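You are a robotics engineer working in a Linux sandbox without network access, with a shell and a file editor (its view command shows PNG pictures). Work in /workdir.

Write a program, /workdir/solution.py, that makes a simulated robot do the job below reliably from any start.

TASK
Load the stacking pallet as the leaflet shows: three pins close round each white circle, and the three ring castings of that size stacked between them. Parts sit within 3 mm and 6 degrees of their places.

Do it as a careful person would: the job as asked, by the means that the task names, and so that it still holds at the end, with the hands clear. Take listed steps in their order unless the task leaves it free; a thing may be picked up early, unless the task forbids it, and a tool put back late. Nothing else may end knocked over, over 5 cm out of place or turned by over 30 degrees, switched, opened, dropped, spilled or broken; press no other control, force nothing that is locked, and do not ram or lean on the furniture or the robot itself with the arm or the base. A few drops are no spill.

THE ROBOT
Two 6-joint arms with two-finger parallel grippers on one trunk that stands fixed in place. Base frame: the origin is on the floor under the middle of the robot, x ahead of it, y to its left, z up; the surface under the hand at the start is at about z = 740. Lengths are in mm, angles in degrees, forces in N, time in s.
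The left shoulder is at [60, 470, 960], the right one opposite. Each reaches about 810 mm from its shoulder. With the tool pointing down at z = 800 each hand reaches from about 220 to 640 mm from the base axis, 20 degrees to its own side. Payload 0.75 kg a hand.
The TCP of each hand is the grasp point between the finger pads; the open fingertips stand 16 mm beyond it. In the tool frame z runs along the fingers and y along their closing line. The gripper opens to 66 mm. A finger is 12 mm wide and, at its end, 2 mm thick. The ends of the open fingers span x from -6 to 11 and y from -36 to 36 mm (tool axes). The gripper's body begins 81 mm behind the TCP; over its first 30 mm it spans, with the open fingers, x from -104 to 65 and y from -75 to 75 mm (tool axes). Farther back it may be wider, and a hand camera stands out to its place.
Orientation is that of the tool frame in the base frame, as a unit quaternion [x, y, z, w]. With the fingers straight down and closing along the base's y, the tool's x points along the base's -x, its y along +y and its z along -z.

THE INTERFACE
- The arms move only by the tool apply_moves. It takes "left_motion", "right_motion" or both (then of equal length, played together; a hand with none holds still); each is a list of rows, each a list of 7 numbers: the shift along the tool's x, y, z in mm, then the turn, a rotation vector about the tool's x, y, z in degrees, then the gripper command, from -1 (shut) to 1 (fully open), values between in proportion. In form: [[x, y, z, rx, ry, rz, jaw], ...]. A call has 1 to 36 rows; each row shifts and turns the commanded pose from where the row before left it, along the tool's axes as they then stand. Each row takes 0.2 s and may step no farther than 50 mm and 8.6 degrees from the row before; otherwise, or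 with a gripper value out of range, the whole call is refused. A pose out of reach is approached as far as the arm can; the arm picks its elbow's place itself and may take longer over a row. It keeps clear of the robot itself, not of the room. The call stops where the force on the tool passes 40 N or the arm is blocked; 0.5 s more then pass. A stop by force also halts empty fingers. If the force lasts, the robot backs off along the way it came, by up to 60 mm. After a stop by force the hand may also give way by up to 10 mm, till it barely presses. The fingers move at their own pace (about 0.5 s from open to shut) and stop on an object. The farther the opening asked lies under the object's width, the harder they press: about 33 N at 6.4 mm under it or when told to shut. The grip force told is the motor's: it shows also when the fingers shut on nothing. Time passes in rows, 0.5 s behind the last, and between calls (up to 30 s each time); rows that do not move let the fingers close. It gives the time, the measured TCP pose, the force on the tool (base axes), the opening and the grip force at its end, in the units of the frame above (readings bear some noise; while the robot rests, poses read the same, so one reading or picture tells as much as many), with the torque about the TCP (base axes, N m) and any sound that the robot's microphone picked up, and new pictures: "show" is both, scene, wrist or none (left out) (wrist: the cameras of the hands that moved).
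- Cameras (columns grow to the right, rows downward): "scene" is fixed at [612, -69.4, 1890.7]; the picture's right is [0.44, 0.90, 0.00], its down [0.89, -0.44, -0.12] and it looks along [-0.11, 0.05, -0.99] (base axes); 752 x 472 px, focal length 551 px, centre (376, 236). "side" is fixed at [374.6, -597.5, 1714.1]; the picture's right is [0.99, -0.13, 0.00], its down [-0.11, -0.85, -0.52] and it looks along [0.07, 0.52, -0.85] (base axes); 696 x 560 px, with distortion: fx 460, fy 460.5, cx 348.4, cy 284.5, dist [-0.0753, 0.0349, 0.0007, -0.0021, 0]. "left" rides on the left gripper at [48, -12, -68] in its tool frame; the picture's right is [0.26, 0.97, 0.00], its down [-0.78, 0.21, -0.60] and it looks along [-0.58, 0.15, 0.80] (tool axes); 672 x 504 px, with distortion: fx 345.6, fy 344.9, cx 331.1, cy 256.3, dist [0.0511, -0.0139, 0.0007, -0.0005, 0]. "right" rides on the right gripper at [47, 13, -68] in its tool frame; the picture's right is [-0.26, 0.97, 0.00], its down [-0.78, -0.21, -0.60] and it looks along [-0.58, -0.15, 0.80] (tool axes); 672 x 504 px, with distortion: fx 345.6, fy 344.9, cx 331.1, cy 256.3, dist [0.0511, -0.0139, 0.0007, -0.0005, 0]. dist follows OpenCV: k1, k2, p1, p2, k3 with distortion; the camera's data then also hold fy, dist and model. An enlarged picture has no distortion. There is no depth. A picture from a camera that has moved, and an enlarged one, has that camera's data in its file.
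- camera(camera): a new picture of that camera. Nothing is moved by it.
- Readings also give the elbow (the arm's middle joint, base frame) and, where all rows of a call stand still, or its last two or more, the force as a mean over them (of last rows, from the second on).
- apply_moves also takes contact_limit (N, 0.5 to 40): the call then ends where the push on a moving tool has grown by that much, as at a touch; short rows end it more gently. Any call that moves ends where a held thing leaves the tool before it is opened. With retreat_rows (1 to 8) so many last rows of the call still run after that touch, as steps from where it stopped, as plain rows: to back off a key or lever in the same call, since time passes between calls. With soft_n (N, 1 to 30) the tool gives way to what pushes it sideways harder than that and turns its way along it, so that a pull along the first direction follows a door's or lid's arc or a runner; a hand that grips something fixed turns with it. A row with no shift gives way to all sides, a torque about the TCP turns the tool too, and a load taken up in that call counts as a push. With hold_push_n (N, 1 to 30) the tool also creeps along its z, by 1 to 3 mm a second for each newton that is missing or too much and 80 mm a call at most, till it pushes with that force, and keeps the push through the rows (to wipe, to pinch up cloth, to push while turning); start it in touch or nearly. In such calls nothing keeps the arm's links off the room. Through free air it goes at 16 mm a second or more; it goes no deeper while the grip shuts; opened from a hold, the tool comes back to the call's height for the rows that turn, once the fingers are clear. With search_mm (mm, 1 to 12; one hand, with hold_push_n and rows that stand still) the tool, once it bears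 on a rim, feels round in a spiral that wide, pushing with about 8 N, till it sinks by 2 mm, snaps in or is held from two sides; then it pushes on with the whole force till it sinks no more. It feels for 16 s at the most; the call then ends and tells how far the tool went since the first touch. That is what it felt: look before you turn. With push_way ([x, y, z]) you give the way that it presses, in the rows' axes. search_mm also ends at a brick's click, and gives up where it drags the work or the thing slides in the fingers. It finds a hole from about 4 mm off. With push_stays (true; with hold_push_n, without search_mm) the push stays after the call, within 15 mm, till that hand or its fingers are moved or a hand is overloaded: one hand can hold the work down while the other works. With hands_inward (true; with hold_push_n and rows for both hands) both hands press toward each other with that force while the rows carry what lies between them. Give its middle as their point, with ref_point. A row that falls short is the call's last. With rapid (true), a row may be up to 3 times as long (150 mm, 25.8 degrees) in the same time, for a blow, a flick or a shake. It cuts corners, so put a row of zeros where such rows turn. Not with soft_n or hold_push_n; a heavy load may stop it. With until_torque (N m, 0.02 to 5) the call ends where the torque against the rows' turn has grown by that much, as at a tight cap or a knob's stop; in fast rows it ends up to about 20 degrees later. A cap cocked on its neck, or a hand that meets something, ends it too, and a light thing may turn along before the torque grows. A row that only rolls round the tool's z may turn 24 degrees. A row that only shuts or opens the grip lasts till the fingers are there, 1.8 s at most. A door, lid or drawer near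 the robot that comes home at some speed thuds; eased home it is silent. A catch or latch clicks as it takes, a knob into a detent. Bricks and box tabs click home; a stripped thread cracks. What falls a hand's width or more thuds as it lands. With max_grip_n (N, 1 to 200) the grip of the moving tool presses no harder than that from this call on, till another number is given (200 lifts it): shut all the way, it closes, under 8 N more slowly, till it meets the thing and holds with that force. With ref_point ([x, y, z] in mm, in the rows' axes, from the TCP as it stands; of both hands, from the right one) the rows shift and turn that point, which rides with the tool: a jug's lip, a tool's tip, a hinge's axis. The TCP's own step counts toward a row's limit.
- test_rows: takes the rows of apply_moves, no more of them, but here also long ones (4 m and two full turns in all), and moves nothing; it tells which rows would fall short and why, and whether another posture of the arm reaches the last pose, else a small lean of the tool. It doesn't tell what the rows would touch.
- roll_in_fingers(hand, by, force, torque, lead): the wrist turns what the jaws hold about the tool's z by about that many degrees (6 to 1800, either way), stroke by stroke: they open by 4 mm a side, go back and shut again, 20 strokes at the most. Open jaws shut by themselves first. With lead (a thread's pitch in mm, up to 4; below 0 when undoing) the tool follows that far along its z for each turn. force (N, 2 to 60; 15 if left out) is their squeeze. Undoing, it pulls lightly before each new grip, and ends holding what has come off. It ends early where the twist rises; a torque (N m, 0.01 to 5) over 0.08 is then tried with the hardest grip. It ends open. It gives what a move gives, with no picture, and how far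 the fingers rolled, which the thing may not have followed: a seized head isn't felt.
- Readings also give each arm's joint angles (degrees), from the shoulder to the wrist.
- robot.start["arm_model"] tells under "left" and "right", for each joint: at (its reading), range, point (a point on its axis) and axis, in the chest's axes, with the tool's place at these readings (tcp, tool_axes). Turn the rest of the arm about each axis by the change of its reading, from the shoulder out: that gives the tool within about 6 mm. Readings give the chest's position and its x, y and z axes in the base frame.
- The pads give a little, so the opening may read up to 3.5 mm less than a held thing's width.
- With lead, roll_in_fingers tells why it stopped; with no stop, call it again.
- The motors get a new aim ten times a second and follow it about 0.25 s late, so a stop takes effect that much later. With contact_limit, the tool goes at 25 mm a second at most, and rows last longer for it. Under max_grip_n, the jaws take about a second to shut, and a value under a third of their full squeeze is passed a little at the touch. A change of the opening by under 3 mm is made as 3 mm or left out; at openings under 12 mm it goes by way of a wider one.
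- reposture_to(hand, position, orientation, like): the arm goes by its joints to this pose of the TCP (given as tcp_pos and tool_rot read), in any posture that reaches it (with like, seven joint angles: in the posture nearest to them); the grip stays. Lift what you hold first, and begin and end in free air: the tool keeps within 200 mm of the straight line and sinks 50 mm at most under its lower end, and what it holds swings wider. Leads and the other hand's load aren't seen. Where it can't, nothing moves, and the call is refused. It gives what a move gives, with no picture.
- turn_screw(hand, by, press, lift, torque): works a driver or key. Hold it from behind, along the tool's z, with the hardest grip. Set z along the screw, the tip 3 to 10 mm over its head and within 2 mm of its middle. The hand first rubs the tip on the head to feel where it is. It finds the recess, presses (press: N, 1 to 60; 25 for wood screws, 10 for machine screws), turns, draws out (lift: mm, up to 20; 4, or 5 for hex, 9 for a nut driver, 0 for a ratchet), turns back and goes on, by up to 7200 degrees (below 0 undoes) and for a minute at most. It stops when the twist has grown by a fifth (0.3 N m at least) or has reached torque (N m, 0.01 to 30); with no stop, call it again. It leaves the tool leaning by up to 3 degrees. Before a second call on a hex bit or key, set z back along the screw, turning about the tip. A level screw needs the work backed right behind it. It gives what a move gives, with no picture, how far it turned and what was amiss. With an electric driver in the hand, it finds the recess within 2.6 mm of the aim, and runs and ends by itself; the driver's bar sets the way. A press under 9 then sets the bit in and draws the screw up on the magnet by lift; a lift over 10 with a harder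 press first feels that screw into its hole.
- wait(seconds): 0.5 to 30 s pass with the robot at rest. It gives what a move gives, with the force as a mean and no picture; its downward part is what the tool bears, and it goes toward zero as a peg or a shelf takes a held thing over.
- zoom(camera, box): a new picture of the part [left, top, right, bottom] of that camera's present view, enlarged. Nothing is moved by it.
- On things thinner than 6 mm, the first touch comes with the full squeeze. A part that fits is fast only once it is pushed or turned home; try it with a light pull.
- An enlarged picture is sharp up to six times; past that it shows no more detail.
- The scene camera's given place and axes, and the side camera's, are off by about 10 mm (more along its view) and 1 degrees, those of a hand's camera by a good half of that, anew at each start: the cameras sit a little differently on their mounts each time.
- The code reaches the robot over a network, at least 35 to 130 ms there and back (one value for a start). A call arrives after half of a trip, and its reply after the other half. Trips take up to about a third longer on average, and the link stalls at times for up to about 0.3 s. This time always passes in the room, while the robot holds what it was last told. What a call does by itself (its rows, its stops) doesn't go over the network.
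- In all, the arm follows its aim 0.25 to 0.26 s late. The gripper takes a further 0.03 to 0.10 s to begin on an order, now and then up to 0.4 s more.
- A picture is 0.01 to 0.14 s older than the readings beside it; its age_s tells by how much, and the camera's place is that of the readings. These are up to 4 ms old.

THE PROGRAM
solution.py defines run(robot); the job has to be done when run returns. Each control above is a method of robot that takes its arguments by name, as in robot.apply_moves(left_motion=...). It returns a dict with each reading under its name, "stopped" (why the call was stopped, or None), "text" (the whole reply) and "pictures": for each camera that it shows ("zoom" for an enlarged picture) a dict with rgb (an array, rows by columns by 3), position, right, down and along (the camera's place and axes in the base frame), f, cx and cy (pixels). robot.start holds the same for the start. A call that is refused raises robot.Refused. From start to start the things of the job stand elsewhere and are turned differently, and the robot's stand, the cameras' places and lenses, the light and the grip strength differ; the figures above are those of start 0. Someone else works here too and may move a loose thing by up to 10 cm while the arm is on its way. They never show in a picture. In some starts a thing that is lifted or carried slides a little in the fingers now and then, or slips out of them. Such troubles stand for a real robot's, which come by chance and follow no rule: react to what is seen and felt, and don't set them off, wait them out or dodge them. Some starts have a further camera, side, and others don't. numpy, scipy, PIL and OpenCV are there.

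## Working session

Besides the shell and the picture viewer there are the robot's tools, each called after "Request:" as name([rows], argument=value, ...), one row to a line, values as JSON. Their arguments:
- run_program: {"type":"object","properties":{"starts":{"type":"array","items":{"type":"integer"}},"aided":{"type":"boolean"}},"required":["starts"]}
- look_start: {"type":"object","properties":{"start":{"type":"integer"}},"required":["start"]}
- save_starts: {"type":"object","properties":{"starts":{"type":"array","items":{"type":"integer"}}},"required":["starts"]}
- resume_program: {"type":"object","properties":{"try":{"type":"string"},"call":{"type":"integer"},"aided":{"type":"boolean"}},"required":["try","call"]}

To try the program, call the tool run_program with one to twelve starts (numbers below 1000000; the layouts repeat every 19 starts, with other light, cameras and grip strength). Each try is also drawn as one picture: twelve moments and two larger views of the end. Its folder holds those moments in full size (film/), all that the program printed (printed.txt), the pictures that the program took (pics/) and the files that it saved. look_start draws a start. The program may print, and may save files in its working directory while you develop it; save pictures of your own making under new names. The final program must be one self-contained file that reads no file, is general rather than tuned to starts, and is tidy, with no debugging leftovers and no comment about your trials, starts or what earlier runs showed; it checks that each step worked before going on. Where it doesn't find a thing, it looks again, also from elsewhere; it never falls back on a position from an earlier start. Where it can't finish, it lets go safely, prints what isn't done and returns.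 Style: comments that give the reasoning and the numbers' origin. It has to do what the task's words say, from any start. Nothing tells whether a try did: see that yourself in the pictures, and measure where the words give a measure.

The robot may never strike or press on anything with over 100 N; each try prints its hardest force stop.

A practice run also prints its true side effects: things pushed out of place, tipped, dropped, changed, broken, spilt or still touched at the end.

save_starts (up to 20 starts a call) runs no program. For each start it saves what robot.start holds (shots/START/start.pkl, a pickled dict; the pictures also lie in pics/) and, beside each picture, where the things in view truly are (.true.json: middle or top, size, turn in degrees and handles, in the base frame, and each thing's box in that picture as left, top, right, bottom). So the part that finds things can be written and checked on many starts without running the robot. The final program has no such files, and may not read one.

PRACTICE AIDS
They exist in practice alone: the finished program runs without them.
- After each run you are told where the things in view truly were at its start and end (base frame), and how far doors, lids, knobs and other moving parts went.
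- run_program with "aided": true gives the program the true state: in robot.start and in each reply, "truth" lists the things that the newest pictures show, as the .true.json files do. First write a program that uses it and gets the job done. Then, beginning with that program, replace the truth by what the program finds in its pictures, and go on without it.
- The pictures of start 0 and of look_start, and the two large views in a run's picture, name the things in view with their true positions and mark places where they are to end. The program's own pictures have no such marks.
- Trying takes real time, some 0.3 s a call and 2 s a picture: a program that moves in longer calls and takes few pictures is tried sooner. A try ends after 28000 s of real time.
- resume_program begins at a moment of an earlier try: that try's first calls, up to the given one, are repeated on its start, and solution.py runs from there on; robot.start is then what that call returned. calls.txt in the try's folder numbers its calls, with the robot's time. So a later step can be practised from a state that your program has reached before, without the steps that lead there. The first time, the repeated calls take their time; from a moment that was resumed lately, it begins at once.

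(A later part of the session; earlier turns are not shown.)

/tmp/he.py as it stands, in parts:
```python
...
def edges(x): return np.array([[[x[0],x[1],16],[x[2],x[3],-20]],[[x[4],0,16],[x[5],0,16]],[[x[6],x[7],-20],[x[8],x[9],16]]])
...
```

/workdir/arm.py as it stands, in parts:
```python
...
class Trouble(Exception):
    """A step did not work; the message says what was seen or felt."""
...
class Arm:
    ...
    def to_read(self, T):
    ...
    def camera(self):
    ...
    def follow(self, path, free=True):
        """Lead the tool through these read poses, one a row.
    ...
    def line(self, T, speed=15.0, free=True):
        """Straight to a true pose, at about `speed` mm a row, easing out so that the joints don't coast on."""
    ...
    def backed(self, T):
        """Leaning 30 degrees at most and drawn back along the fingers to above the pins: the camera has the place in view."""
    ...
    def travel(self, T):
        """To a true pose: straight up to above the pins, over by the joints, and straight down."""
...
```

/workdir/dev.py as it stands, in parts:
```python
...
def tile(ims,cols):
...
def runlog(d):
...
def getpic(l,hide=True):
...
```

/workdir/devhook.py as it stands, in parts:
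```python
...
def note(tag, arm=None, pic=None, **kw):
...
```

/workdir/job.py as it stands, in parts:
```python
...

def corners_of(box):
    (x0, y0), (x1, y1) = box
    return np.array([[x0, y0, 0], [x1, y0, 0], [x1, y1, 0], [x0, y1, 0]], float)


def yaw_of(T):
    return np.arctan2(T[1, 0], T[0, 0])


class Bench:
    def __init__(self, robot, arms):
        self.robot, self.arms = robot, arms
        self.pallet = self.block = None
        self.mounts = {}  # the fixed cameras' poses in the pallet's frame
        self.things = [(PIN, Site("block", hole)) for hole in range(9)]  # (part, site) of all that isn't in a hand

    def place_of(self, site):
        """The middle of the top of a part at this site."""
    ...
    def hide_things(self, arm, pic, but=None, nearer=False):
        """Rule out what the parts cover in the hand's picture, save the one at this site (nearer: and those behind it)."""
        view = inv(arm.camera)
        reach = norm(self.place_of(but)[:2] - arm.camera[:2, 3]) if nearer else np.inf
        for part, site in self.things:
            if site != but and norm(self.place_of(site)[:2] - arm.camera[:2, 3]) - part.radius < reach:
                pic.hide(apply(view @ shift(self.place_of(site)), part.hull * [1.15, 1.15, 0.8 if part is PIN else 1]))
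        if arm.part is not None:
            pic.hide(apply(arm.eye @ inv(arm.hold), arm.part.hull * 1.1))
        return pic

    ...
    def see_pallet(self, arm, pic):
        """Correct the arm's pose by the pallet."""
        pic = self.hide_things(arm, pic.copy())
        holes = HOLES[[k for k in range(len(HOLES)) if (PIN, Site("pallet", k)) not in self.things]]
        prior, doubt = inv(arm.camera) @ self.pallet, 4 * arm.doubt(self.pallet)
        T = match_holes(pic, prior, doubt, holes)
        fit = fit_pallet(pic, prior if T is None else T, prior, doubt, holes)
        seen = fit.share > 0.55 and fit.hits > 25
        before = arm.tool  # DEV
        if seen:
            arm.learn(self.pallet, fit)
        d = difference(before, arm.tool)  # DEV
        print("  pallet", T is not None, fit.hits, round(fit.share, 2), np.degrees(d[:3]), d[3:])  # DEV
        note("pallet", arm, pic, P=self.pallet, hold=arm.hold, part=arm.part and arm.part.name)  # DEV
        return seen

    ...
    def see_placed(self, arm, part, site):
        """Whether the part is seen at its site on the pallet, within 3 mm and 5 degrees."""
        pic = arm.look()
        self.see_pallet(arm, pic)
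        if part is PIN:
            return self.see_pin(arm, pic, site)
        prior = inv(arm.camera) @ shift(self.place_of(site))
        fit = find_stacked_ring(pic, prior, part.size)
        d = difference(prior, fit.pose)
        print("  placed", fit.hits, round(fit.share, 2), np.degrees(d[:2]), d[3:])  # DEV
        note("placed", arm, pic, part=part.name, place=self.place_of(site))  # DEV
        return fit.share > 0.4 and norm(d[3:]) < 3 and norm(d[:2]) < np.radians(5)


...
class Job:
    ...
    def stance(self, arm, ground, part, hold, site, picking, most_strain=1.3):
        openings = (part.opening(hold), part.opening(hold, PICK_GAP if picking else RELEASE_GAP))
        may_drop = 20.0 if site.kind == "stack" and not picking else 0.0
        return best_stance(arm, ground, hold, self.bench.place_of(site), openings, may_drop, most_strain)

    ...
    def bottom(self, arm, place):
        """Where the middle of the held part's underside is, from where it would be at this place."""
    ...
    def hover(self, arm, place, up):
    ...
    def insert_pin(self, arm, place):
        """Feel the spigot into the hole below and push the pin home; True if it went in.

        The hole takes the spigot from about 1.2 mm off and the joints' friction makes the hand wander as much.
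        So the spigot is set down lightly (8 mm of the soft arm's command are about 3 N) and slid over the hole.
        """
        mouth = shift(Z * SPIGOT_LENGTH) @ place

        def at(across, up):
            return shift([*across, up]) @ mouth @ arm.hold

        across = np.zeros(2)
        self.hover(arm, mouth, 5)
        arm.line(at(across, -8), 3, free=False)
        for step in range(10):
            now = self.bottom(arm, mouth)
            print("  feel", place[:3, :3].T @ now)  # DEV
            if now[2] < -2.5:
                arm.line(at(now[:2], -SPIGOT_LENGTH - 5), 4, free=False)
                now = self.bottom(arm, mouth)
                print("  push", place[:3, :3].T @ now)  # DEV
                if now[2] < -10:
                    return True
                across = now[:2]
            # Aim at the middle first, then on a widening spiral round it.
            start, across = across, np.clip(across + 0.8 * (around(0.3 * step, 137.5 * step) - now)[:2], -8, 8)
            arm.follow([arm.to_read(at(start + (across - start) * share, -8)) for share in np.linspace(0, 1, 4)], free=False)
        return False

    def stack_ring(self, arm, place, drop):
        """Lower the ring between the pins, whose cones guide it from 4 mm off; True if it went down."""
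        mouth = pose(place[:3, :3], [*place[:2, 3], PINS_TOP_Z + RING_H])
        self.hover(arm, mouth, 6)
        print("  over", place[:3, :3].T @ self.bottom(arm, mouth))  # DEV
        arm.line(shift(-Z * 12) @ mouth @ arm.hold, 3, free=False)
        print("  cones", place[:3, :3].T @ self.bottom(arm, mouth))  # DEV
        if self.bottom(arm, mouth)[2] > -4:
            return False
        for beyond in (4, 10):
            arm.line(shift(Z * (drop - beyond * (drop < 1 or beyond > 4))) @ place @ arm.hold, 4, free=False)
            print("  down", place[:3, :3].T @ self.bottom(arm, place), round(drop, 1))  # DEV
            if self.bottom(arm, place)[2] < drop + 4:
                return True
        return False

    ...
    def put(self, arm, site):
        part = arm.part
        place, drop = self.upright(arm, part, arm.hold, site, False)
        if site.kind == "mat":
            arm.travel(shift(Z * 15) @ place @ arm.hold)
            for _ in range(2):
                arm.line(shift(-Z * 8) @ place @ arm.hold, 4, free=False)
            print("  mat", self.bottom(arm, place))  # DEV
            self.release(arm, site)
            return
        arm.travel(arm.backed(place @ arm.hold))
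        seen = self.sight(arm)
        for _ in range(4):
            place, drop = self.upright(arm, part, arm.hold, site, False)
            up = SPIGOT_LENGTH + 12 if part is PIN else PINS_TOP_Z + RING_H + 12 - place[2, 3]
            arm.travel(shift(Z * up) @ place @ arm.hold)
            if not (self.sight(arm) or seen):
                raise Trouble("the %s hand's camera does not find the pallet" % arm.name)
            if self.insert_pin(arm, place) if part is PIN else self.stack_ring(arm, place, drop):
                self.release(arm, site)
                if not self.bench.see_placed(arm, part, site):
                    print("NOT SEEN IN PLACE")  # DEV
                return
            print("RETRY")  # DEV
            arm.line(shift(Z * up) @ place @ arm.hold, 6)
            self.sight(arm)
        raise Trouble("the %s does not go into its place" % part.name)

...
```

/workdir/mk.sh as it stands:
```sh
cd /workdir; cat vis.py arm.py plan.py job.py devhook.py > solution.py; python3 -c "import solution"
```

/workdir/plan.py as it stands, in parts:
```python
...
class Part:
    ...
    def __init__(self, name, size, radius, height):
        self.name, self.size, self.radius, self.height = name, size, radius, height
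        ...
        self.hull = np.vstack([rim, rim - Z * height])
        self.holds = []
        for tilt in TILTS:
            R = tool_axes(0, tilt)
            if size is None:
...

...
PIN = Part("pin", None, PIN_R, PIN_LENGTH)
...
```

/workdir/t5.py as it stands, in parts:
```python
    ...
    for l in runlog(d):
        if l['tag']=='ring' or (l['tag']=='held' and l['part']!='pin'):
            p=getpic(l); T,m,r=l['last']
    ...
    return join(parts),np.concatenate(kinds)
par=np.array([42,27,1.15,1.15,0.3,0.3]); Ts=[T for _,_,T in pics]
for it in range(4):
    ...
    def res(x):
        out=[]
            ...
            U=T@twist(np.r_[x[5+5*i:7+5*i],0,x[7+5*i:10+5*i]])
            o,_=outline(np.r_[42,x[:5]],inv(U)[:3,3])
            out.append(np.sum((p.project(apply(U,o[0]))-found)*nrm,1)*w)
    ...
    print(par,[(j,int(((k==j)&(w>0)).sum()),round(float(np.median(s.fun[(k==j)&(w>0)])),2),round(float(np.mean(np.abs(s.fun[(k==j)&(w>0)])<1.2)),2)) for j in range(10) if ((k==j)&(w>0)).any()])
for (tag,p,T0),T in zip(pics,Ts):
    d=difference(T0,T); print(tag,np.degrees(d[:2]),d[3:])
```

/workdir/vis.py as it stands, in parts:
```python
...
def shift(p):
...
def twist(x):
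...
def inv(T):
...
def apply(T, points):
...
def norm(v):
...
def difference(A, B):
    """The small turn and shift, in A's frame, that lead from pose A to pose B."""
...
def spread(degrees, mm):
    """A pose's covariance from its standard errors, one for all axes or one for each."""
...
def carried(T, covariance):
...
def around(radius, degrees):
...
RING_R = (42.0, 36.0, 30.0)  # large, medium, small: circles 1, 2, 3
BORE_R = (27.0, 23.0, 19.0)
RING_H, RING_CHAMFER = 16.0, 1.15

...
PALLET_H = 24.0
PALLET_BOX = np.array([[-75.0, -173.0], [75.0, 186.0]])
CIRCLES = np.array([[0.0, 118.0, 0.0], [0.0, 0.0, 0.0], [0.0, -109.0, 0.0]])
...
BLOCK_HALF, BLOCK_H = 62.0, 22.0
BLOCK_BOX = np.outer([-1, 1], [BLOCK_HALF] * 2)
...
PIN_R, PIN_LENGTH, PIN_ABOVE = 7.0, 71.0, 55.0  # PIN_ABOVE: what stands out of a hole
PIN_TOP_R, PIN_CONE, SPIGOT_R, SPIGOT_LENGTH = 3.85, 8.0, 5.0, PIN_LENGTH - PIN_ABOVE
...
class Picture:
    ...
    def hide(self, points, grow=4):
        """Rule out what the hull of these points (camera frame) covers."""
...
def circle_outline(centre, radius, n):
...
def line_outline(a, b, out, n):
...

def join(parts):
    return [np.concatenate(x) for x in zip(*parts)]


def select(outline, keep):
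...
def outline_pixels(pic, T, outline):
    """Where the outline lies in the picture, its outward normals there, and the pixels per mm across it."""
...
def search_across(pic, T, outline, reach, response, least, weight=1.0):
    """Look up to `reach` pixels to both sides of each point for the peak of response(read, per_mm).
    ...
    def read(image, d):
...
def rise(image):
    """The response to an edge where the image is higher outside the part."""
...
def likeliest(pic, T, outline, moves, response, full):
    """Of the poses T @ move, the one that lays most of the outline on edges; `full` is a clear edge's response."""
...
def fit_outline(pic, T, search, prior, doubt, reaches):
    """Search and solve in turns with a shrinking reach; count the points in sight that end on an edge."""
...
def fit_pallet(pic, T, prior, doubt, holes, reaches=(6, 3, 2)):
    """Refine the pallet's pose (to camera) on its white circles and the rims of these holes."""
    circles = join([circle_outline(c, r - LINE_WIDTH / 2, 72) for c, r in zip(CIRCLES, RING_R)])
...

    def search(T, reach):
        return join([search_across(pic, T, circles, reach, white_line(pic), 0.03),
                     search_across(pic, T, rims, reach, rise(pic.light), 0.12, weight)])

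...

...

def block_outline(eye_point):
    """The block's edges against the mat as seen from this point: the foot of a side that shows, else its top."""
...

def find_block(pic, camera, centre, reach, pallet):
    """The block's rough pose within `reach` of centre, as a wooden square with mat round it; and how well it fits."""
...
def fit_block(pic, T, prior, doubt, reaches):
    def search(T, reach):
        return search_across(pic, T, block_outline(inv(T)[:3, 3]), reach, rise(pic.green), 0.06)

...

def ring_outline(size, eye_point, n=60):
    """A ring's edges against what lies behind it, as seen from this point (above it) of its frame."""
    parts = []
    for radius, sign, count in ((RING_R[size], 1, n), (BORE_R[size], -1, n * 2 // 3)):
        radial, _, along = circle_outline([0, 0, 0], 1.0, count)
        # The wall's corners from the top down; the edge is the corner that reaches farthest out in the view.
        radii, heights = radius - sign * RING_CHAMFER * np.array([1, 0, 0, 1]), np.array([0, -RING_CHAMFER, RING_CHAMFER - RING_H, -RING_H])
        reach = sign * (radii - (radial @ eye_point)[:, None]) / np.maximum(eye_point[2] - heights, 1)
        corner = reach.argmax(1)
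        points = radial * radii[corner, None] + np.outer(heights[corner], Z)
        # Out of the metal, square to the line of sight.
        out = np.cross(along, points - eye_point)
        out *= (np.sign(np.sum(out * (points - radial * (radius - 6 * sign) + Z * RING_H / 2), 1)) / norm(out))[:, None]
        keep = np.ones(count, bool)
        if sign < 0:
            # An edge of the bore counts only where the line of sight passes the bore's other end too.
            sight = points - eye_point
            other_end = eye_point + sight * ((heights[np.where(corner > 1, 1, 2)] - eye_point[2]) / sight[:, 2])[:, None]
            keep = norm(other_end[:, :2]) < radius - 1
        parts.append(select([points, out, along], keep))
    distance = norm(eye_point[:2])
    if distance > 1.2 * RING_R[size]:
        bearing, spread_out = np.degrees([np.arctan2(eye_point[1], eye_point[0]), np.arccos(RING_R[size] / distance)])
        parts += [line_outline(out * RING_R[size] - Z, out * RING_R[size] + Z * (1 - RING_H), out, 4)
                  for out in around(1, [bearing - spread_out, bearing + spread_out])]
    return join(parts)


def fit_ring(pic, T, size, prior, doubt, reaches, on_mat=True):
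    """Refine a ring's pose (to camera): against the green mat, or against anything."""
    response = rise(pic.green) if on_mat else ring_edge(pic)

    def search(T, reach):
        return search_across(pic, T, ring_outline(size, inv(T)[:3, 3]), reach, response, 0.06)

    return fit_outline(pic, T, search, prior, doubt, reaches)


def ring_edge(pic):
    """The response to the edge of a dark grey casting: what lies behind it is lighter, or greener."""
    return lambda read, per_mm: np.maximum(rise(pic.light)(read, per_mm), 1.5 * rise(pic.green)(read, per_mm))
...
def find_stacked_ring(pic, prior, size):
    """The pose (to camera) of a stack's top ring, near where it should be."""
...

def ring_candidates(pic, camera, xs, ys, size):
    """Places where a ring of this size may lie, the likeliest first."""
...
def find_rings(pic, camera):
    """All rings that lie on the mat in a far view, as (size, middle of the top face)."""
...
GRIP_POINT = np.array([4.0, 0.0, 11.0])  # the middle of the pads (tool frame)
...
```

```bash
cd /workdir && cat > t6.py <<'E'
from dev import *; from vis import *; import vis
# measure pallet box edges from well-fitted views
acc={}
for d in ('runs/016_start0','runs/016_start1'):
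    for l in runlog(d):
        if l['tag'] in('pallet','first'):
            T,m,r=l['last']
            if np.sum((m[3]>0)&(np.abs(r)<1.2))<150: continue
            p=getpic(l); eye=inv(T)[:3,3]
            (x0,y0),(x1,y1)=PALLET_BOX
            for name,a,b,out in (('x0',[x0,y0+15],[x0,y1-15],-X),('x1',[x1,y0+15],[x1,y1-15],X),('y0',[x0+15,y0],[x1-15,y0],-Y),('y1',[x0+15,y1],[x1-15,y1],Y)):
                foot=(eye-np.r_[a,0])@out>0
                z=-24*foot
                o=line_outline([*a,z],[*b,z],out,40)
                pts,found,nrm,w=search_across(p,T,o,10,rise(p.green),0.08)
                uv,n,pm=outline_pixels(p,T,o)
                e=np.sum((found-uv)*n,1)/pm
                if (w>0).sum()>6: acc.setdefault((name,bool(foot)),[]).append(np.median(e[w>0]))
for k in sorted(acc): print(k,len(acc[k]),np.percentile(acc[k],[10,50,90]))
E
time python3 t6.py
```

```text
('x0', False) 2 [1.15 1.16 1.18]
('x0', True) 15 [0.46 0.89 0.96]
('x1', False) 33 [0.74 0.92 1.31]
('y0', False) 14 [1.12 1.34 1.59]
('y0', True) 1 [1.45 1.45 1.45]
('y1', False) 22 [-0.4   0.19  0.59]
('y1', True) 1 [0.2 0.2 0.2]/workdir/t6.py:17: RuntimeWarning: invalid value encountered in divide
  e=np.sum((found-uv)*n,1)/pm

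real	0m1.140s
user	0m1.233s
sys	0m0.071s
```

```bash
cd /workdir && python3 - <<'E'
s=open('vis.py').read()
s=s.replace('''BORE_R = (27.0, 23.0, 19.0)
RING_H, RING_CHAMFER = 16.0, 1.15''','''BORE_R = (27.9, 23.9, 19.9)
RING_H, TOP_CHAMFER, FOOT_CHAMFER = 16.0, 0.9, 1.5''')
s=s.replace("PALLET_BOX = np.array([[-75.0, -173.0], [75.0, 186.0]])","PALLET_BOX = np.array([[-76.0, -174.3], [76.0, 186.2]])")
# slab outline
a=s.index('def block_outline'); b=s.index('def find_block')
s=s[:a]+s[b:]
s=s.replace('''def join(parts):''','''def corners_of(box):
    (x0, y0), (x1, y1) = box
    return np.array([[x0, y0, 0], [x1, y0, 0], [x1, y1, 0], [x0, y1, 0]], float)


def slab_outline(box, height, eye_point):
    """A slab's edges against the mat as seen from this point: the foot of a side that shows, else its top."""
    lines, corners = [], corners_of(box)
    for a, b in zip(corners, np.roll(corners, -1, 0)):
        along = (b - a) / norm(b - a)
        out = np.cross(along, Z)
        down = Z * height * ((eye_point - a) @ out > 0)
        lines.append(line_outline(a + 5 * along - down, b - 5 * along - down, out, int(norm(b - a) / 4)))  # the corners are cut off
    return join(lines)


def join(parts):''')
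s=s.replace("block_outline(inv(T)[:3, 3])","slab_outline(BLOCK_BOX, BLOCK_H, inv(T)[:3, 3])")
s=s.replace('''    """Refine the pallet's pose (to camera) on its white circles and the rims of these holes."""''','''    """Refine the pallet's pose (to camera) on its white circles, the rims of these holes and its edges."""''')
s=s.replace('''                     search_across(pic, T, rims, reach, rise(pic.light), 0.12, weight)])''','''                     search_across(pic, T, rims, reach, rise(pic.light), 0.12, weight),
                     search_across(pic, T, slab_outline(PALLET_BOX, PALLET_H, inv(T)[:3, 3]), reach, rise(pic.green), 0.06, 0.15)])''')
a=s.index('def ring_outline'); b=s.index('def ring_candidates')
s=s[:a]+'''def ring_outline(size, eye_point, n=60):
    """A ring's edges as seen from this point (above it) of its frame, and their kinds.

    OUTER and BORE edges lie against what is behind the ring. A RIM parts the top's chamfer from the darker wall below it.
    """
    parts = []
    for radius, sign, kind, count in ((RING_R[size], 1, OUTER, n), (BORE_R[size], -1, BORE, n * 2 // 3)):
        radial, _, along = circle_outline([0, 0, 0], 1.0, count)
        # The wall's corners from the top down; the edge is the corner that reaches farthest out in the view.
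        radii = radius - sign * np.array([TOP_CHAMFER, 0, 0, FOOT_CHAMFER])
        heights = np.array([0, -TOP_CHAMFER, FOOT_CHAMFER - RING_H, -RING_H])
        reach = sign * (radii - (radial @ eye_point)[:, None]) / np.maximum(eye_point[2] - heights, 1)
        corner = reach.argmax(1)
        points = radial * radii[corner, None] + np.outer(heights[corner], Z)
        # Out of the metal, square to the line of sight.
        out = np.cross(along, points - eye_point)
        out *= (np.sign(np.sum(out * (points - radial * (radius - 6 * sign) + Z * RING_H / 2), 1)) / norm(out))[:, None]
        # An edge of the bore counts only where the line of sight passes the bore's other end too.
        sight = points - eye_point
        other_end = eye_point + sight * ((heights[np.where(corner > 1, 1, 2)] - eye_point[2]) / sight[:, 2])[:, None]
        parts.append(select([points, out, along, np.full(count, kind)], (norm(other_end[:, :2]) < radius - 1) | (sign > 0)))
        wall_shows = sign * (radial @ eye_point - radius) > 0.1 * eye_point[2]
        parts.append(select([radial * radius - Z * TOP_CHAMFER, np.tile(Z, (count, 1)), along, np.full(count, RIM)], wall_shows))
    *outline, kinds = join(parts)
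    return outline, kinds


def ring_edge(pic, kinds, behind):
    """The response to a grey casting's edges. behind: "mat" (greener), "lighter" (or greener), or "anything"."""
    def response(read, per_mm):
        light, green = rise(pic.light)(read, per_mm), rise(pic.green)(read, per_mm)
        against = green if behind == "mat" else np.maximum(light if behind == "lighter" else abs(light), 1.5 * green)
        return np.where((kinds == RIM).reshape(np.shape(per_mm)), light, against)
    return response


def fit_ring(pic, T, size, prior, doubt, reaches, behind="mat"):
    """Refine a ring's pose (to camera)."""
    def search(T, reach):
        outline, kinds = ring_outline(size, inv(T)[:3, 3])
        # Where the ring stands on something, its shadow blurs the bore's foot.
        keep = (kinds != BORE) | (outline[0][:, 2] > -RING_H / 2) | (behind == "lighter")
        return search_across(pic, T, select(outline, keep), reach, ring_edge(pic, kinds[keep], behind), 0.04)

    return fit_outline(pic, T, search, prior, doubt, reaches)


def find_held_ring(pic, eye, size, hold):
    """The pose (to camera) of the ring in the fingers. It may have slid, swung or tipped about the pads."""
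    prior = eye @ inv(hold)
    pads = shift(apply(hold, GRIP_POINT))
    # Sliding along the pads and swinging about the vertical both move it along the fingers' heading.
    moves = np.array([pads @ shift([x, 0, z]) @ twist(np.radians([droop, pitch, 0, 0, 0, 0])) @ inv(pads)
                      for x in np.arange(-9, 9.1, 1.5) for z in np.arange(-7.5, 3.1, 1.5)
                      for droop in (-8, -4, 0, 4, 8) for pitch in (-5, 0, 5)])
    outline, kinds = ring_outline(size, inv(prior)[:3, 3])
    doubt = carried(pads, spread(np.array([4, 4, 0.1]), np.array([5, 1.5, 3])))
    fits = [fit_ring(pic, T, size, prior, doubt, (12, 6, 3, 2), "lighter")
            for T in (prior, likeliest(pic, prior, outline, moves, ring_edge(pic, kinds, "lighter"), 0.3))]
    return max(fits, key=lambda fit: fit.hits)


'''+s[b:]
s=s.replace('''def ring_outline(size''','''OUTER, BORE, RIM = range(3)


def ring_outline(size''')
open('vis.py','w').write(s)

s=open('job.py').read()
a=s.index('def corners_of'); b=s.index('def yaw_of'); s=s[:a]+s[b:]
s=s.replace('''                pic.hide(apply(view @ shift(self.place_of(site)), part.hull * [1.15, 1.15, 0.8 if part is PIN else 1]))
        if arm.part is not None:
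            pic.hide(apply(arm.eye @ inv(arm.hold), arm.part.hull * 1.1))
''','''                for piece in part.pieces:
                    pic.hide(apply(view @ shift(self.place_of(site)), piece * [1, 1, PIN_ABOVE / PIN_LENGTH if part is PIN else 1]))
        for piece in arm.part.pieces if arm.part is not None else []:
            pic.hide(apply(arm.eye @ inv(arm.hold), piece))
''')
s=s.replace('''        fit = fit_pallet(pic, prior if T is None else T, prior, doubt, holes)
''','''        fit = fit_pallet(pic, prior if T is None else T, prior, doubt, holes, (14, 7, 3, 2) if T is None else (6, 3, 2))
''')
s=s.replace('''note("pallet", arm, pic, P=self.pallet, hold=arm.hold, part=arm.part and arm.part.name)''','''note("pallet", arm, pic, P=self.pallet, hold=arm.hold, part=arm.part and arm.part.name, free=np.packbits(pic.free), prior=prior, doubt=doubt, holes=holes)''')
s=s.replace('''        fit = find_stacked_ring(pic, prior, part.size)
''','''        pic = self.hide_things(arm, pic, site, nearer=True)
        fit = fit_ring(pic, prior, part.size, prior, spread(np.array([2, 2, 0.1]), 1.5), (8, 5, 3, 2), "anything")
''')
s=s.replace('''            if site != but and norm(self.place_of(site)[:2] - arm.camera[:2, 3]) - part.radius < reach:
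''','''            if site != but and not (nearer and part is not PIN) and norm(self.place_of(site)[:2] - arm.camera[:2, 3]) - 2 * PIN_R < reach:
''')
s=s.replace('''        may_drop = 20.0 if site.kind == "stack" and not picking else 0.0
''','''        may_drop = 0.0 if picking or part is PIN else 20.0 if site.kind == "stack" else 5.0
''')
s=s.replace('''        arm.travel(arm.backed(place @ arm.hold))
        seen = self.sight(arm)
''','''        # A ring hides much of the pallet; from higher up more of it shows.
        arm.travel(shift(Z * 50 * (part is not PIN)) @ arm.backed(place @ arm.hold))
        self.sight(arm)
''')
s=s.replace('''            if not (self.sight(arm) or seen):
                raise Trouble("the %s hand's camera does not find the pallet" % arm.name)
''','''            self.sight(arm)
''')
a=s.index('        across = np.zeros(2)\n        self.hover'); b=s.index('    def stack_ring')
s=s[:a]+'''        # Pressing down makes the soft arm creep forward by about a millimetre.
        across = -0.8 * place[:2, 0]
        self.hover(arm, mouth, 5)
        arm.line(at(across, -8), 3, free=False)
        for step in range(10):
            now = self.bottom(arm, mouth)
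            print("  feel", place[:3, :3].T @ now)  # DEV
            # On the hole's chamfer the spigot reads down to 2.8 mm deep.
            if now[2] < -3.3:
                arm.line(at(now[:2] / 2, -SPIGOT_LENGTH - 5), 4, free=False)
                print("  push", place[:3, :3].T @ self.bottom(arm, mouth))  # DEV
                return self.bottom(arm, mouth)[2] < -10
            # Aim at the middle first, then on a widening spiral round it.
            start, across = across, np.clip(across + 0.8 * (around(0.3 * step, 137.5 * step) - now)[:2], -8, 8)
            arm.follow([arm.to_read(at(start + (across - start) * share, -8.5)) for share in np.linspace(0, 1, 4)], free=False)
        return False

'''+s[b:]
open('job.py','w').write(s)

s=open('plan.py').read()
s=s.replace('''        self.holds = []
''','''        # Convex pieces that cover the part with a millimetre to spare, and leave a ring's bore open.
        self.pieces = [self.hull * [1.15, 1.15, 1]] if size is None else [
            np.vstack([around(r, [a, a + 20]) - Z * z for r in (self.bore - 1, radius + 1.5) for z in (0, height)]) for a in range(0, 360, 20)]
        self.holds = []
''')
open('plan.py','w').write(s)
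E
sh mk.sh; cat > t7.py <<'E'
from dev import *; from vis import *; import vis
for d in ('runs/016_start0','runs/016_start1'):
    for l in runlog(d):
        if l['tag']=='held' and l['part']!='pin':
            p=getpic(l); f=find_held_ring(p,l['eye'],0,l['hold']); dd=difference(l['eye']@inv(l['hold']),f.pose); print('held',f.hits,round(f.share,2),np.degrees(dd[:2]),dd[3:])
        if l['tag']=='ring':
            p=getpic(l); T=l['last'][0]; f=fit_ring(p,T,0,T,spread(1,3),(16,8,4,2.5)); print('ring',f.hits,round(f.share,2))
        if l['tag']=='placed':
            p=getpic(l); T=l['eye']@inv(l['tool'])@shift(l['place']); f=fit_ring(p,T,0,T,spread(2,1.5),(8,5,3,2),"anything"); dd=difference(T,f.pose); print('placed',f.hits,round(f.share,2),np.degrees(dd[:2]),dd[3:])
        if l['tag']=='far':
            p=getpic(l); print(len(find_rings(p,l['camera'])))
E
python3 t7.py
```

```text
5
9
ring 112 1.0
9
ring 108 0.99
ring 93 1.0
held 61 0.98 [-1.11  0.87] [ 2.24  0.53 -0.12]
held 62 1.0 [-0.5  1.4] [ 0.09 -0.69  0.61]
held 62 1.0 [-1.17  1.24] [ 0.05 -0.51  0.47]
placed 79 0.76 [-0.2   0.45] [ 0.04  0.48 -0.35]
ring 113 1.0
ring 93 1.0
held 61 1.0 [-1.24  1.04] [ 2.3   0.37 -0.29]
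held 56 0.92 [-1.36  0.99] [ 2.29  0.37 -0.36]
held 54 0.89 [-0.64  1.64] [-0.07 -1.09  0.59]
placed 78 0.78 [-0.43  0.42] [-1.81 -0.23 -0.57]
ring 77 0.96
ring 59 0.97
held 50 1.0 [-0.49  1.13] [-0.67  0.19  0.06]
9
9
ring 110 1.0
ring 91 1.0
held 71 0.97 [-0.71  0.69] [0.96 0.4  0.27]
held 71 0.97 [-0.3   0.38] [ 0.    0.02 -0.24]
held 69 0.96 [-0.53  1.23] [ 0.17 -0.09 -0.1 ]
placed 75 0.82 [-0.28  0.48] [ 1.42  0.94 -0.57]
ring 83 0.99
ring 66 0.99
held 40 0.98 [-0.09  1.17] [ 1.97 -0.06 -0.22]
held 35 0.85 [0.74 4.75] [ 0.9  -0.09 -2.48]
held 35 0.85 [0.34 0.84] [ 1.03  0.21 -1.06]
```

Request:
run_program(starts=[0,1])

```text
start 0: the program ran to its end; ended at 996 s after 476 calls; force stops 0; side effects: none; picture: runs/017_start0/film.png
truly, at the start (base frame, mm): locating pin middle [330.0, -163.0, 781.0], turned -77.0 degrees; locating pin middle [340.0, -206.0, 781.0], turned -77.0 degrees; locating pin middle [350.0, -249.0, 781.0], turned -77.0 degrees; locating pin middle [373.0, -153.0, 781.0], turned -77.0 degrees; locating pin middle [383.0, -196.0, 781.0], turned -77.0 degrees; locating pin middle [393.0, -239.0, 781.0], turned -77.0 degrees; locating pin middle [416.0, -143.0, 781.0], turned -77.0 degrees; locating pin middle [426.0, -186.0, 781.0], turned -77.0 degrees; locating pin middle [436.0, -229.0, 781.0], turned -77.0 degrees; large ring casting middle [441.0, 275.0, 748.0], turned -93.0 degrees; large ring casting middle [592.0, 445.0, 748.0], turned 88.0 degrees; large ring casting middle [407.0, -435.0, 748.0], turned -32.0 degrees; medium ring casting middle [383.0, 384.0, 748.0], turned -121.0 degrees; medium ring casting middle [582.0, 312.0, 748.0], turned -65.0 degrees; medium ring casting middle [659.0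, -397.0, 748.0], turned -22.0 degrees; small ring casting middle [709.0, 407.0, 748.0], turned -93.0 degrees
truly, at the end (base frame, mm): locating pin middle [570.0, 112.0, 784.0], turned -84.0 degrees; locating pin middle [498.0, -44.0, 784.0], turned -152.0 degrees; locating pin middle [559.0, -115.0, 784.0], turned -26.0 degrees; locating pin middle [495.0, 156.0, 784.0], turned -89.0 degrees; locating pin middle [564.0, -6.0, 784.0], turned -130.0 degrees; locating pin middle [501.0, -82.0, 784.0], turned -1.0 degrees; locating pin middle [495.0, 68.0, 784.0], turned -31.0 degrees; locating pin middle [498.0, 33.0, 784.0], turned -20.0 degrees; locating pin middle [501.0, -148.0, 784.0], turned -88.0 degrees; large ring casting middle [520.0, 112.0, 788.0], turned 178.0 degrees; large ring casting middle [522.0, 109.0, 772.0], turned 20.0 degrees; large ring casting middle [521.0, 111.0, 804.0], turned -26.0 degrees; medium ring casting middle [521.0, -7.0, 804.0], turned 126.0 degrees; medium ring casting middle [521.0, -6.0, 788.0], turned -161.0 degrees; medium ring casting middle [521.0, -4.0, 772.0], turned -172.0 degrees; small ring casting middle [521.0, -116.0, 788.0], turned -115.0 degrees
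 placed 56 0.61 [ 0.7 -0.3] [-0.2  1.3 -1.3]
plan small ring Site(kind='stack', at=(2, 1)) direct inf whole 2.9 left tilt 33 mat [711.1 410.5] -> mat [381.8  -3.1]
  ring 84 0.71 [ 0.  -0.2] [-1.2  0.2 -0.1]
  ring 81 0.74 [0. 0.] [ 0.  0. -0.]
  grip at [-0.7  3.   0.6]
CUT left stopped in row 6 (left hand): the held thing left the tool; the commanded pose is now the measured one [] 0.0 [694.5 391.  784.5]
TROUBLE the small ring slipped out of the left hand
  survey 0.84 [(2, 714.0, 412.0), (2, 708.0, 279.0)]
plan small ring Site(kind='stack', at=(2, 1)) direct inf whole 2.9 left tilt 33 mat [714.2 412.5] -> mat [381.8  -3.1]
  ring 84 0.72 [-0.  -0.1] [-0.9  0.3 -0. ]
  ring 83 0.73 [0. 0.] [0. 0. 0.]
  grip at [-0.1 -0.1  0.4]
  lifted 14.1 14.1 32.8
  held 29 0.4 [-0.4  5.7] [ 4.6 -0.5 -3.5]
  mat [ 3.4 -6.3  2.7]
plan small ring Site(kind='stack', at=(2, 1)) direct 0.4 whole 0.4 right tilt 12 mat [381.8  -3.1] -> stack [2 1]
  ring 77 0.69 [ 0.2 -0.3] [ 5.  -8.2 -0.3]
  ring 67 0.76 [-0. -0.] [0.  0.1 0. ]
  grip at [0.1 1.  0.5]
  lifted 12.3 12.3 33.1
  held 59 0.72 [-0.3  0.4] [ 1.  -1.6  0.2]
  held 49 0.6 [0.4 0.2] [ 0.1  0.  -0.2]
  pallet False 64 0.78 [-0.2 -0.   0.1] [ 0.3  0.6 -0. ]
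  held 40 0.48 [-1.8 -0.3] [ 1.  -0.1 -1.9]
  pallet False 36 0.73 [ 0. -0. -0.] [ 0.6  0.  -0.2]
  over [0.6 0.3 6.5]
  cones [ -1.3  -0.7 -12.9]
  down [ 0.2 -0.5  0.9] 0.0
  pallet False 50 0.68 [ 0.1 -0.  -0. ] [-0.   0.1  0.7]
  placed 41 0.54 [ 0.4 -1.1] [ 0.1 -0.1 -1.3]
plan small ring Site(kind='stack', at=(2, 2)) direct inf whole 3.0 left tilt 36 mat [708.4 279.3] -> mat [381.8  -3.1]
  ring 84 0.71 [-0. -0.] [-0.7 -0.9 -0. ]
  ring 81 0.72 [-0.  0.] [-0.   0.1 -0. ]
  grip at [1.  1.3 3.9]
  lifted 13.7 13.7 32.8
  held 40 0.49 [3.  0.1] [ 6.8 -0.1 -1.5]
  mat [ 1.4 -3.2  0.4]
plan small ring Site(kind='stack', at=(2, 2)) direct 0.1 whole 0.1 right tilt 12 mat [381.8  -3.1] -> stack [2 2]
  ring 79 0.71 [ 0.3 -0.1] [ 2.2 -3.3 -0.2]
  ring 71 0.76 [-0.1  0. ] [0.1 0.1 0. ]
  grip at [-0.1  0.4  0.5]
  lifted 12.5 12.5 33.1
  held 46 0.55 [-1.   0.1] [ 2.6 -1.3 -0.4]
  held 34 0.4 [1.4 2.6] [ 2.7 -0.8 -1.6]
  pallet False 66 0.87 [-0.1 -0.1  0.1] [-0.3  0.4 -0.1]
  held 30 0.35 [1.6 3.6] [ 2.5 -0.8 -1.8]
  pallet False 43 0.8 [-0. -0. -0.] [ 0.3 -0.2 -0.2]
  over [-0.6  0.2  5.4]
  cones [  0.2   1.9 -11.1]
  down [1.  2.8 0.8] 0.0
  pallet False 59 0.81 [-0.1 -0.1  0. ] [-0.1  0.1 -0.4]
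  placed 24 0.34 [ 0.5 -1.6] [1.  0.9 0.3]
NOT SEEN IN PLACE
END 18

start 1: the program ran to its end; ended at 1042 s after 510 calls; force stops 0; side effects: none; picture: runs/017_start1/film.png
truly, at the start (base frame, mm): locating pin middle [452.0, -223.0, 781.0], turned -82.0 degrees; locating pin middle [459.0, -267.0, 781.0], turned -82.0 degrees; locating pin middle [465.0, -310.0, 781.0], turned -82.0 degrees; locating pin middle [496.0, -217.0, 781.0], turned -82.0 degrees; locating pin middle [502.0, -261.0, 781.0], turned -82.0 degrees; locating pin middle [508.0, -304.0, 781.0], turned -82.0 degrees; locating pin middle [540.0, -211.0, 781.0], turned -82.0 degrees; locating pin middle [546.0, -254.0, 781.0], turned -82.0 degrees; locating pin middle [552.0, -298.0, 781.0], turned -82.0 degrees; large ring casting middle [436.0, 231.0, 748.0], turned -90.0 degrees; large ring casting middle [580.0, 385.0, 748.0], turned -50.0 degrees; large ring casting middle [464.0, -443.0, 748.0], turned -102.0 degrees; medium ring casting middle [329.0, 381.0, 748.0], turned -76.0 degrees; medium ring casting middle [546.0, 243.0, 748.0], turned -38.0 degrees; medium ring casting middle [650.0, -405.0, 748.0], turned -37.0 degrees; small ring casting middle [751.0, 392.0, 748.0], turned -85.0 degrees
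truly, at the end (base frame, mm): locating pin middle [571.0, 112.0, 784.0], turned 3.0 degrees; locating pin middle [564.0, -6.0, 784.0], turned -20.0 degrees; locating pin middle [559.0, -115.0, 784.0], turned -11.0 degrees; locating pin middle [495.0, 156.0, 784.0], turned 26.0 degrees; locating pin middle [497.0, 33.0, 784.0], turned -18.0 degrees; locating pin middle [501.0, -148.0, 784.0], turned -65.0 degrees; locating pin middle [495.0, 69.0, 784.0], turned -10.0 degrees; locating pin middle [498.0, -44.0, 784.0], turned -25.0 degrees; locating pin middle [501.0, -82.0, 784.0], turned -37.0 degrees; large ring casting middle [522.0, 112.0, 788.0], turned -33.0 degrees; large ring casting middle [521.0, 112.0, 772.0], turned -111.0 degrees; large ring casting middle [519.0, 112.0, 804.0], turned -73.0 degrees; medium ring casting middle [520.0, -3.0, 804.0], turned -42.0 degrees; medium ring casting middle [522.0, -6.0, 788.0], turned -20.0 degrees; medium ring casting middle [522.0, -5.0, 772.0], turned 52.0 degrees; small ring casting middle [519.0, -115.0, 788.0], turned -39.0 degrees
ing 74 0.73 [-0.  0.] [0.1 0.  0. ]
  grip at [-0.6 -0.3  0.2]
  lifted 12.7 12.7 32.5
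  held 45 0.74 [0.  0.1] [ 2.1  1.4 -0.5]
  held 38 0.62 [-0.  -0.2] [ 0.2 -0.2 -0.1]
  pallet True 211 0.82 [ 0.2  0.1 -0.2] [-1.3  1.7  0.3]
  held 35 0.57 [0.8 0.2] [-0.2  0.3  0.4]
  pallet True 141 0.84 [ 0.2 -0.3  0. ] [ 0.1 -0.   0.3]
  over [0.6 0.6 6.3]
  cones [ 1.7 -1.3 -9.1]
  down [ 0.1 -1.4 10.9] 10.1
  pallet True 134 0.81 [-0.  0. -0.] [ 0.3 -0.1  0.2]
  placed 53 0.58 [ 0.5 -0.8] [ 2.1 -1.4 -1.5]
plan small ring Site(kind='stack', at=(2, 1)) direct inf whole 5.0 left tilt 42 mat [751.4 394.8] -> mat [380.2 -73. ]
  ring 83 0.7 [ 0.  -0.2] [-2.4 -0.5 -0.1]
  ring 79 0.69 [ 0. -0.] [ 0.1  0.  -0. ]
  grip at [-0.4  3.2  1.3]
  lifted 59.1 59.1 33.1
  held 56 0.63 [-0.7  0.4] [ 0.7  0.  -0.2]
  mat [ 3.2 -4.5 -0.1]
plan small ring Site(kind='stack', at=(2, 1)) direct 0.4 whole 0.4 right tilt 12 mat [380.2 -73. ] -> stack [2 1]
  ring 80 0.71 [ 0.  -0.4] [ 3.2 -2.8 -0.4]
  ring 75 0.77 [-0.  0.] [0.1 0.  0. ]
  grip at [0.8 1.6 0.4]
  lifted 12.7 12.7 32.9
  held 43 0.69 [-0.1  0.3] [ 2.1  1.5 -0.3]
  held 39 0.63 [ 0.3 -0.1] [ 0.1 -0.2 -0.2]
  pallet True 84 0.64 [ 0.1  0.  -0. ] [ 0.4 -0.7  2.3]
  held 35 0.56 [-0.1 -0.1] [-0.1  0.1  0.1]
  pallet True 62 0.61 [ 0.  -0.1  0. ] [ 0.2 -0.1 -0.6]
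  over [-0.7  0.8  3.9]
  cones [ -0.2   0.4 -12.3]
  down [ 0.2 -0.1 -1.8] 0.0
  pallet True 75 0.62 [ 0.1 -0.1  0. ] [ 0.4  0.1 -0.1]
  placed 41 0.47 [-2.1  2.1] [-0.4  0.3 -0.7]
plan small ring Site(kind='stack', at=(2, 2)) direct inf whole 5.2 left tilt 42 mat [739.5 299.8] -> mat [380.2 -73. ]
  ring 83 0.71 [ 0.  -0.1] [-2.5 -0.4 -0.1]
  ring 81 0.71 [-0.  0.] [ 0.2 -0.1 -0. ]
  grip at [-0.  -0.9  0.5]
  lifted 59.1 59.1 32.9
  held 63 0.72 [-0.1  0.1] [-0.   0.1  0. ]
  mat [ 3.1 -5.4  0.3]
plan small ring Site(kind='stack', at=(2, 2)) direct 0.1 whole 0.1 right tilt 12 mat [380.2 -73. ] -> stack [2 2]
  ring 72 0.64 [ 0.4 -0.2] [ 4.1 -4.7 -0.4]
  ring 69 0.76 [ 0.1 -0. ] [ 0.   0.1 -0. ]
  grip at [-1.3  0.4  0.3]
  lifted 12.4 12.7 33.0
  held 43 0.64 [-0.1 -0.2] [ 0.9 -1.7 -0.1]
  held 33 0.49 [-0.7  0.9] [ 0.7 -0.2 -2.1]
  pallet False 67 0.82 [-0.3 -0.1  0.1] [-0.1  1.4 -0. ]
  held 32 0.48 [-0.6  1.1] [ 0.5 -0.1 -1.7]
  pallet False 40 0.73 [-0.  -0.1  0. ] [ 1.  -0.  -0.2]
  over [-0.2  0.6  3.4]
  cones [ 1.9  2.2 -7.5]
  down [1.4 1.4 0.3] 0.0
  pallet False 62 0.68 [ 0.  -0.1 -0.1] [0.1 0.1 0.5]
  placed 50 0.56 [-0.2  0.3] [-0.2  1.2 -0.1]
END 18
```

```bash
cd /workdir && ls runs/017_start0 runs/017_start0/pics | head -20; for s in 0 1; do grep -n "ring Site" -A14 runs/017_start$s/printed.txt | grep -v "^--" | cut -d- -f2- | grep "plan\|held\|down\|placed\|over\|lifted\|mat \[\|cones" | cut -c1-130 | head -64; echo; done
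```

```text
runs/017_start0:
calls.txt
film
film.png
log.pkl
pics
printed.txt
solution.py

runs/017_start0/pics:
000_left.json
000_left.png
000_right.json
000_right.png
000_scene.json
000_scene.png
000_side.json
000_side.png
007_scene.json
007_scene.png
  lifted 13.5 13.5 33.0
  held 62 0.95 [-0.2 -0.1] [0.7 0.  0. ]
  held 66 0.99 [-0.3 -0.7] [-0.2  0.2 -2.9]
  held 64 0.94 [-0.1 -0. ] [-0.  -0.1  0.2]
  over [ 0.4 -0.3  5.2]
  cones [ 2.9  1.5 -8.9]
  down [3.5 0.  0. ] 0.0
  placed 75 0.85 [-0.1 -0.4] [ 1.6 -3.2 -0.7]
  lifted 13.9 13.7 32.7
  held 66 0.99 [-0.6 -1. ] [ 2.4  0.  -0.6]
  held 65 0.97 [-0.   0.1] [-0.1  0.  -0.1]
  held 58 0.87 [-0. -0.] [ 0. -0.  0.]
  over [ 1.2 -0.2  6. ]
  cones [  0.   -0.8 -11.1]
  down [ 0.2 -0.5 -1. ] 0.0
  placed 68 0.78 [-0.  -0.3] [-0.3 -0.1 -0.8]
431.7] -> mat [331.8  -3.1]
  lifted 14.2 14.2 33.5
  held 51 1.0 [ 0.  -0.2] [ 1.4 -0.3 -0.3]
  mat [1.2 3.6 1.3]
  lifted 13.7 13.7 33.0
  held 63 0.98 [-0.1 -0. ] [ 0.7 -0.2 -0. ]
  held 58 0.91 [0. 0.] [ 0.   0.1 -0.2]
  held 49 0.77 [-0.1  0.1] [-0.1 -0.1  0.1]
  over [-0.5  0.1  6.3]
  cones [ -0.1  -0.1 -12.1]
  down [ 1.1  0.1 -0.3] 0.0
  placed 66 0.85 [-0.1 -0.4] [ 0.9 -1.  -0.7]
  lifted 13.7 13.7 33.3
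  held 51 0.6 [-0.3 -0.3] [ 2.8  1.1 -0. ]
CUT right stopped in row 5 (right hand): the held thing left the tool; the commanded pose is now the measured one [] 0.0 [ 637.8 -
  lifted 14.1 13.9 33.1
  held 66 0.77 [ 0.1 -0.5] [ 5.6  1.1 -0.2]
  held 51 0.61 [ 1.1 -0.2] [-0.3  0.2  0.2]
  held 46 0.55 [-0.3 -0.1] [ 0.2 -0.1 -0.4]
  over [-1.   0.6  3.4]
  cones [  1.3   0.8 -10.5]
  down [ 2.6  0.6 21.3] 18.3
  placed 39 0.74 [ 2.9 -0.6] [-0.   0.2  0.2]
  lifted 14.1 13.9 32.9
  held 57 0.75 [-0.6 -1.4] [ 5.8 -1.2 -0.3]
  held 51 0.68 [-0.1 -0.2] [ 0.1  0.1 -0.1]
  held 47 0.62 [-0. -0.] [-0.  0. -0.]
  over [ 1.2 -0.2  7.5]
  cones [  0.8   0.2 -10.9]
  down [ 0.6  0.7 -0.6] 0.0
  placed 47 0.56 [-0.2 -0.3] [ 0.4 -0.  -0.7]
  lifted 14.1 13.9 32.6
  held 57 0.74 [-0.6 -2. ] [ 3.4 -0.8 -0.6]
  held 53 0.7 [-0.2 -0.2] [-0.  -0.  -0.1]
  held 47 0.61 [-0.  0.] [-0. -0. -0.]
  over [0.7 0.1 6.7]
  cones [ 1.6  1.5 -6.9]
  down [ 1.7  0.5 -0.4] 0.0
  placed 57 0.64 [-0.  -0.2] [ 1.1 -1.3 -0.8]
  lifted 12.5 12.5 32.9
  held 61 0.74 [-0.1 -0.1] [2.3 1.5 0.2]
  held 57 0.7 [-0. -0.] [ 0.  -0.  -0.1]
  held 47 0.57 [ 0.  -0.1] [-0.1  0.1  0.1]
  over [-0.1  0.6  4.2]
  cones [ 0.6  0.4 -9.2]
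  down [0.1 0.8 5. ] 2.8
  placed 56 0.61 [ 0.7 -0.3] [-0.2  1.3 -1.3]
> mat [381.8  -3.1]

  lifted 14.3 14.3 33.0
  held 74 0.96 [-0.3  0.2] [ 1.5 -0.2 -0.1]
  held 76 0.99 [-0.1 -0.2] [ 0.1  0.1 -0.1]
  held 75 0.97 [-0.   0.1] [ 0. -0.  0.]
  over [-0.2  0.1  5.2]
  cones [ 0.7  2.4 -7.9]
  down [ 0.6  1.2 -0.5] 0.0
  placed 72 0.82 [-0.  -0.2] [ 1.4 -0.1 -0.6]
  lifted 14.3 14.3 33.0
  held 40 0.95 [0.2 0.2] [ 2.2  0.3 -0.2]
  held 40 0.93 [-0.   0.2] [-0.1 -0.  -0.2]
  held 35 0.83 [ 0.  -0.1] [-0.  0.  0.]
  over [0.3 0.3 4. ]
  cones [ 1.8 -0.  -9.1]
  down [0.8 0.8 0.1] 0.0
  placed 57 0.95 [-0.1 -1.4] [ 0.8  0.7 -0.2]
440. ] -> mat [330.2  -3. ]
  lifted 14.3 14.3 33.1
  held 51 1.0 [-0.  -0.1] [ 1.6 -0.4 -0.5]
  mat [-0.3  1.5 -0.6]
  lifted 13.8 13.8 32.8
  held 76 1.0 [-0.2  0.1] [ 0.9 -0.1  0. ]
  held 69 0.91 [0. 0.] [-0.1 -0.  -0. ]
  held 60 0.79 [-0.1 -0.1] [-0.1  0.   0. ]
  over [-0.7 -0.1  5.5]
  cones [ -2.3  -2.  -17.6]
  down [-0.4 -0.6 -0.8] 0.0
  placed 62 0.84 [-0.1 -0.1] [-0.9 -0.  -0.5]
  lifted 13.5 13.5 33.1
  held 43 0.78 [0.4 0.1] [ 3.2  1.3 -0.3]
  held 33 0.61 [ 0.7 -0.5] [-0.2  0.1  0.5]
  held 31 0.58 [0.1 0.1] [-0.3  0.4  0.4]
  over [-0.4 -0.4  2.4]
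  cones [ -1.5   1.4 -11.2]
  down [ 0.7  1.3 17.8] 13.2
  down [1.9 1.2 9.2] 13.2
  lifted 13.8 13.8 33.4
  held 37 0.47 [2.6 2.9] [ 3.6 -0.3 -1.8]
  held 51 0.67 [ 0.1 -0. ] [ 1.9 -1.  -0. ]
  held 47 0.62 [ 0.1 -0.1] [-0.  -0.   0.1]
  over [-0.1 -0.9  3.2]
  cones [ 0.8  2.1 -6.9]
  down [0.6 1.7 8.8] 4.9
  placed 45 0.65 [ 0.3 -1.3] [ 0.3  0.1 -0.3]
> mat [380.2  67. ]
  lifted 13.2 13.2 32.7
  held 50 0.71 [0.2 0.1] [ 2.2  0.8 -0.2]
  mat [ 4.8 -3.4 -0.8]
  lifted 14.6 14.6 33.4
  held 34 0.65 [-0.4  0.4] [ 3.4  1.  -0.1]
  held 35 0.66 [ 0.4 -0.5] [-0.   0.2 -0.1]
  held 29 0.55 [ 0. -0.] [-0.1  0.  -0.1]
  over [ 0.6 -0.4  7.1]
  cones [  1.3   0.4 -11.2]
  down [ 2.7 -0.4 -0.1] 0.0
  placed 51 0.51 [0.  0.3] [0.8 1.9 0.2]
  lifted 12.7 12.7 32.5
  held 45 0.74 [0.  0.1] [ 2.1  1.4 -0.5]
  held 38 0.62 [-0.  -0.2] [ 0.2 -0.2 -0.1]
  held 35 0.57 [0.8 0.2] [-0.2  0.3  0.4]
  over [0.6 0.6 6.3]
  cones [ 1.7 -1.3 -9.1]
  down [ 0.1 -1.4 10.9] 10.1
  placed 53 0.58 [ 0.5 -0.8] [ 2.1 -1.4 -1.5]
```

```bash
cd /workdir && sed -i "s/^pics=\[\]/import sys\nSZ=int(sys.argv[1]); pics=[]/; s/('runs\/016_start0','runs\/016_start1')/('runs\/017_start0','runs\/017_start1')/; s/if l\['tag'\]=='ring' or (l\['tag'\]=='held' and l\['part'\]!='pin'):/if (l['tag']=='ring' and l['size']==SZ):/; s/par=np.array(\[42,27,1.15,1.15,0.3,0.3\])/par=np.array([RING_R[SZ],[28,23.5,18.5][SZ],1,1,1.5,1.5])/; s/np.r_\[42,/np.r_[RING_R[SZ],/g; s/^for (tag,p,T0),T in zip(pics,Ts):/for (tag,p,T0),T in []:/" t5.py && (python3 t5.py 1 | tail -1 & python3 t5.py 2 | tail -1; wait; python3 t5.py 0 | tail -1)
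```

```text
[36.   22.8   1.25  1.02  1.23  8.82] [(0, 207, -0.05, 1.0), (1, 309, -0.02, 1.0), (2, 340, 0.06, 0.96), (4, 26, 0.06, 1.0), (5, 334, -0.11, 0.96), (8, 352, -0.06, 0.98), (9, 500, -0.01, 1.0)]
[30.   17.77  1.16  0.88  1.21 13.66] [(0, 189, -0.07, 1.0), (1, 549, -0.04, 0.99), (2, 502, 0.08, 0.98), (4, 56, 0.05, 1.0), (5, 442, -0.13, 0.95), (8, 499, -0.07, 0.98), (9, 678, 0.01, 1.0)]
[42.   27.83  1.22  0.97  1.65 -0.56] [(0, 41, 0.03, 1.0), (1, 510, -0.05, 1.0), (2, 230, 0.09, 0.95), (5, 345, -0.05, 0.98), (8, 234, -0.02, 0.99), (9, 497, 0.01, 1.0)]
```

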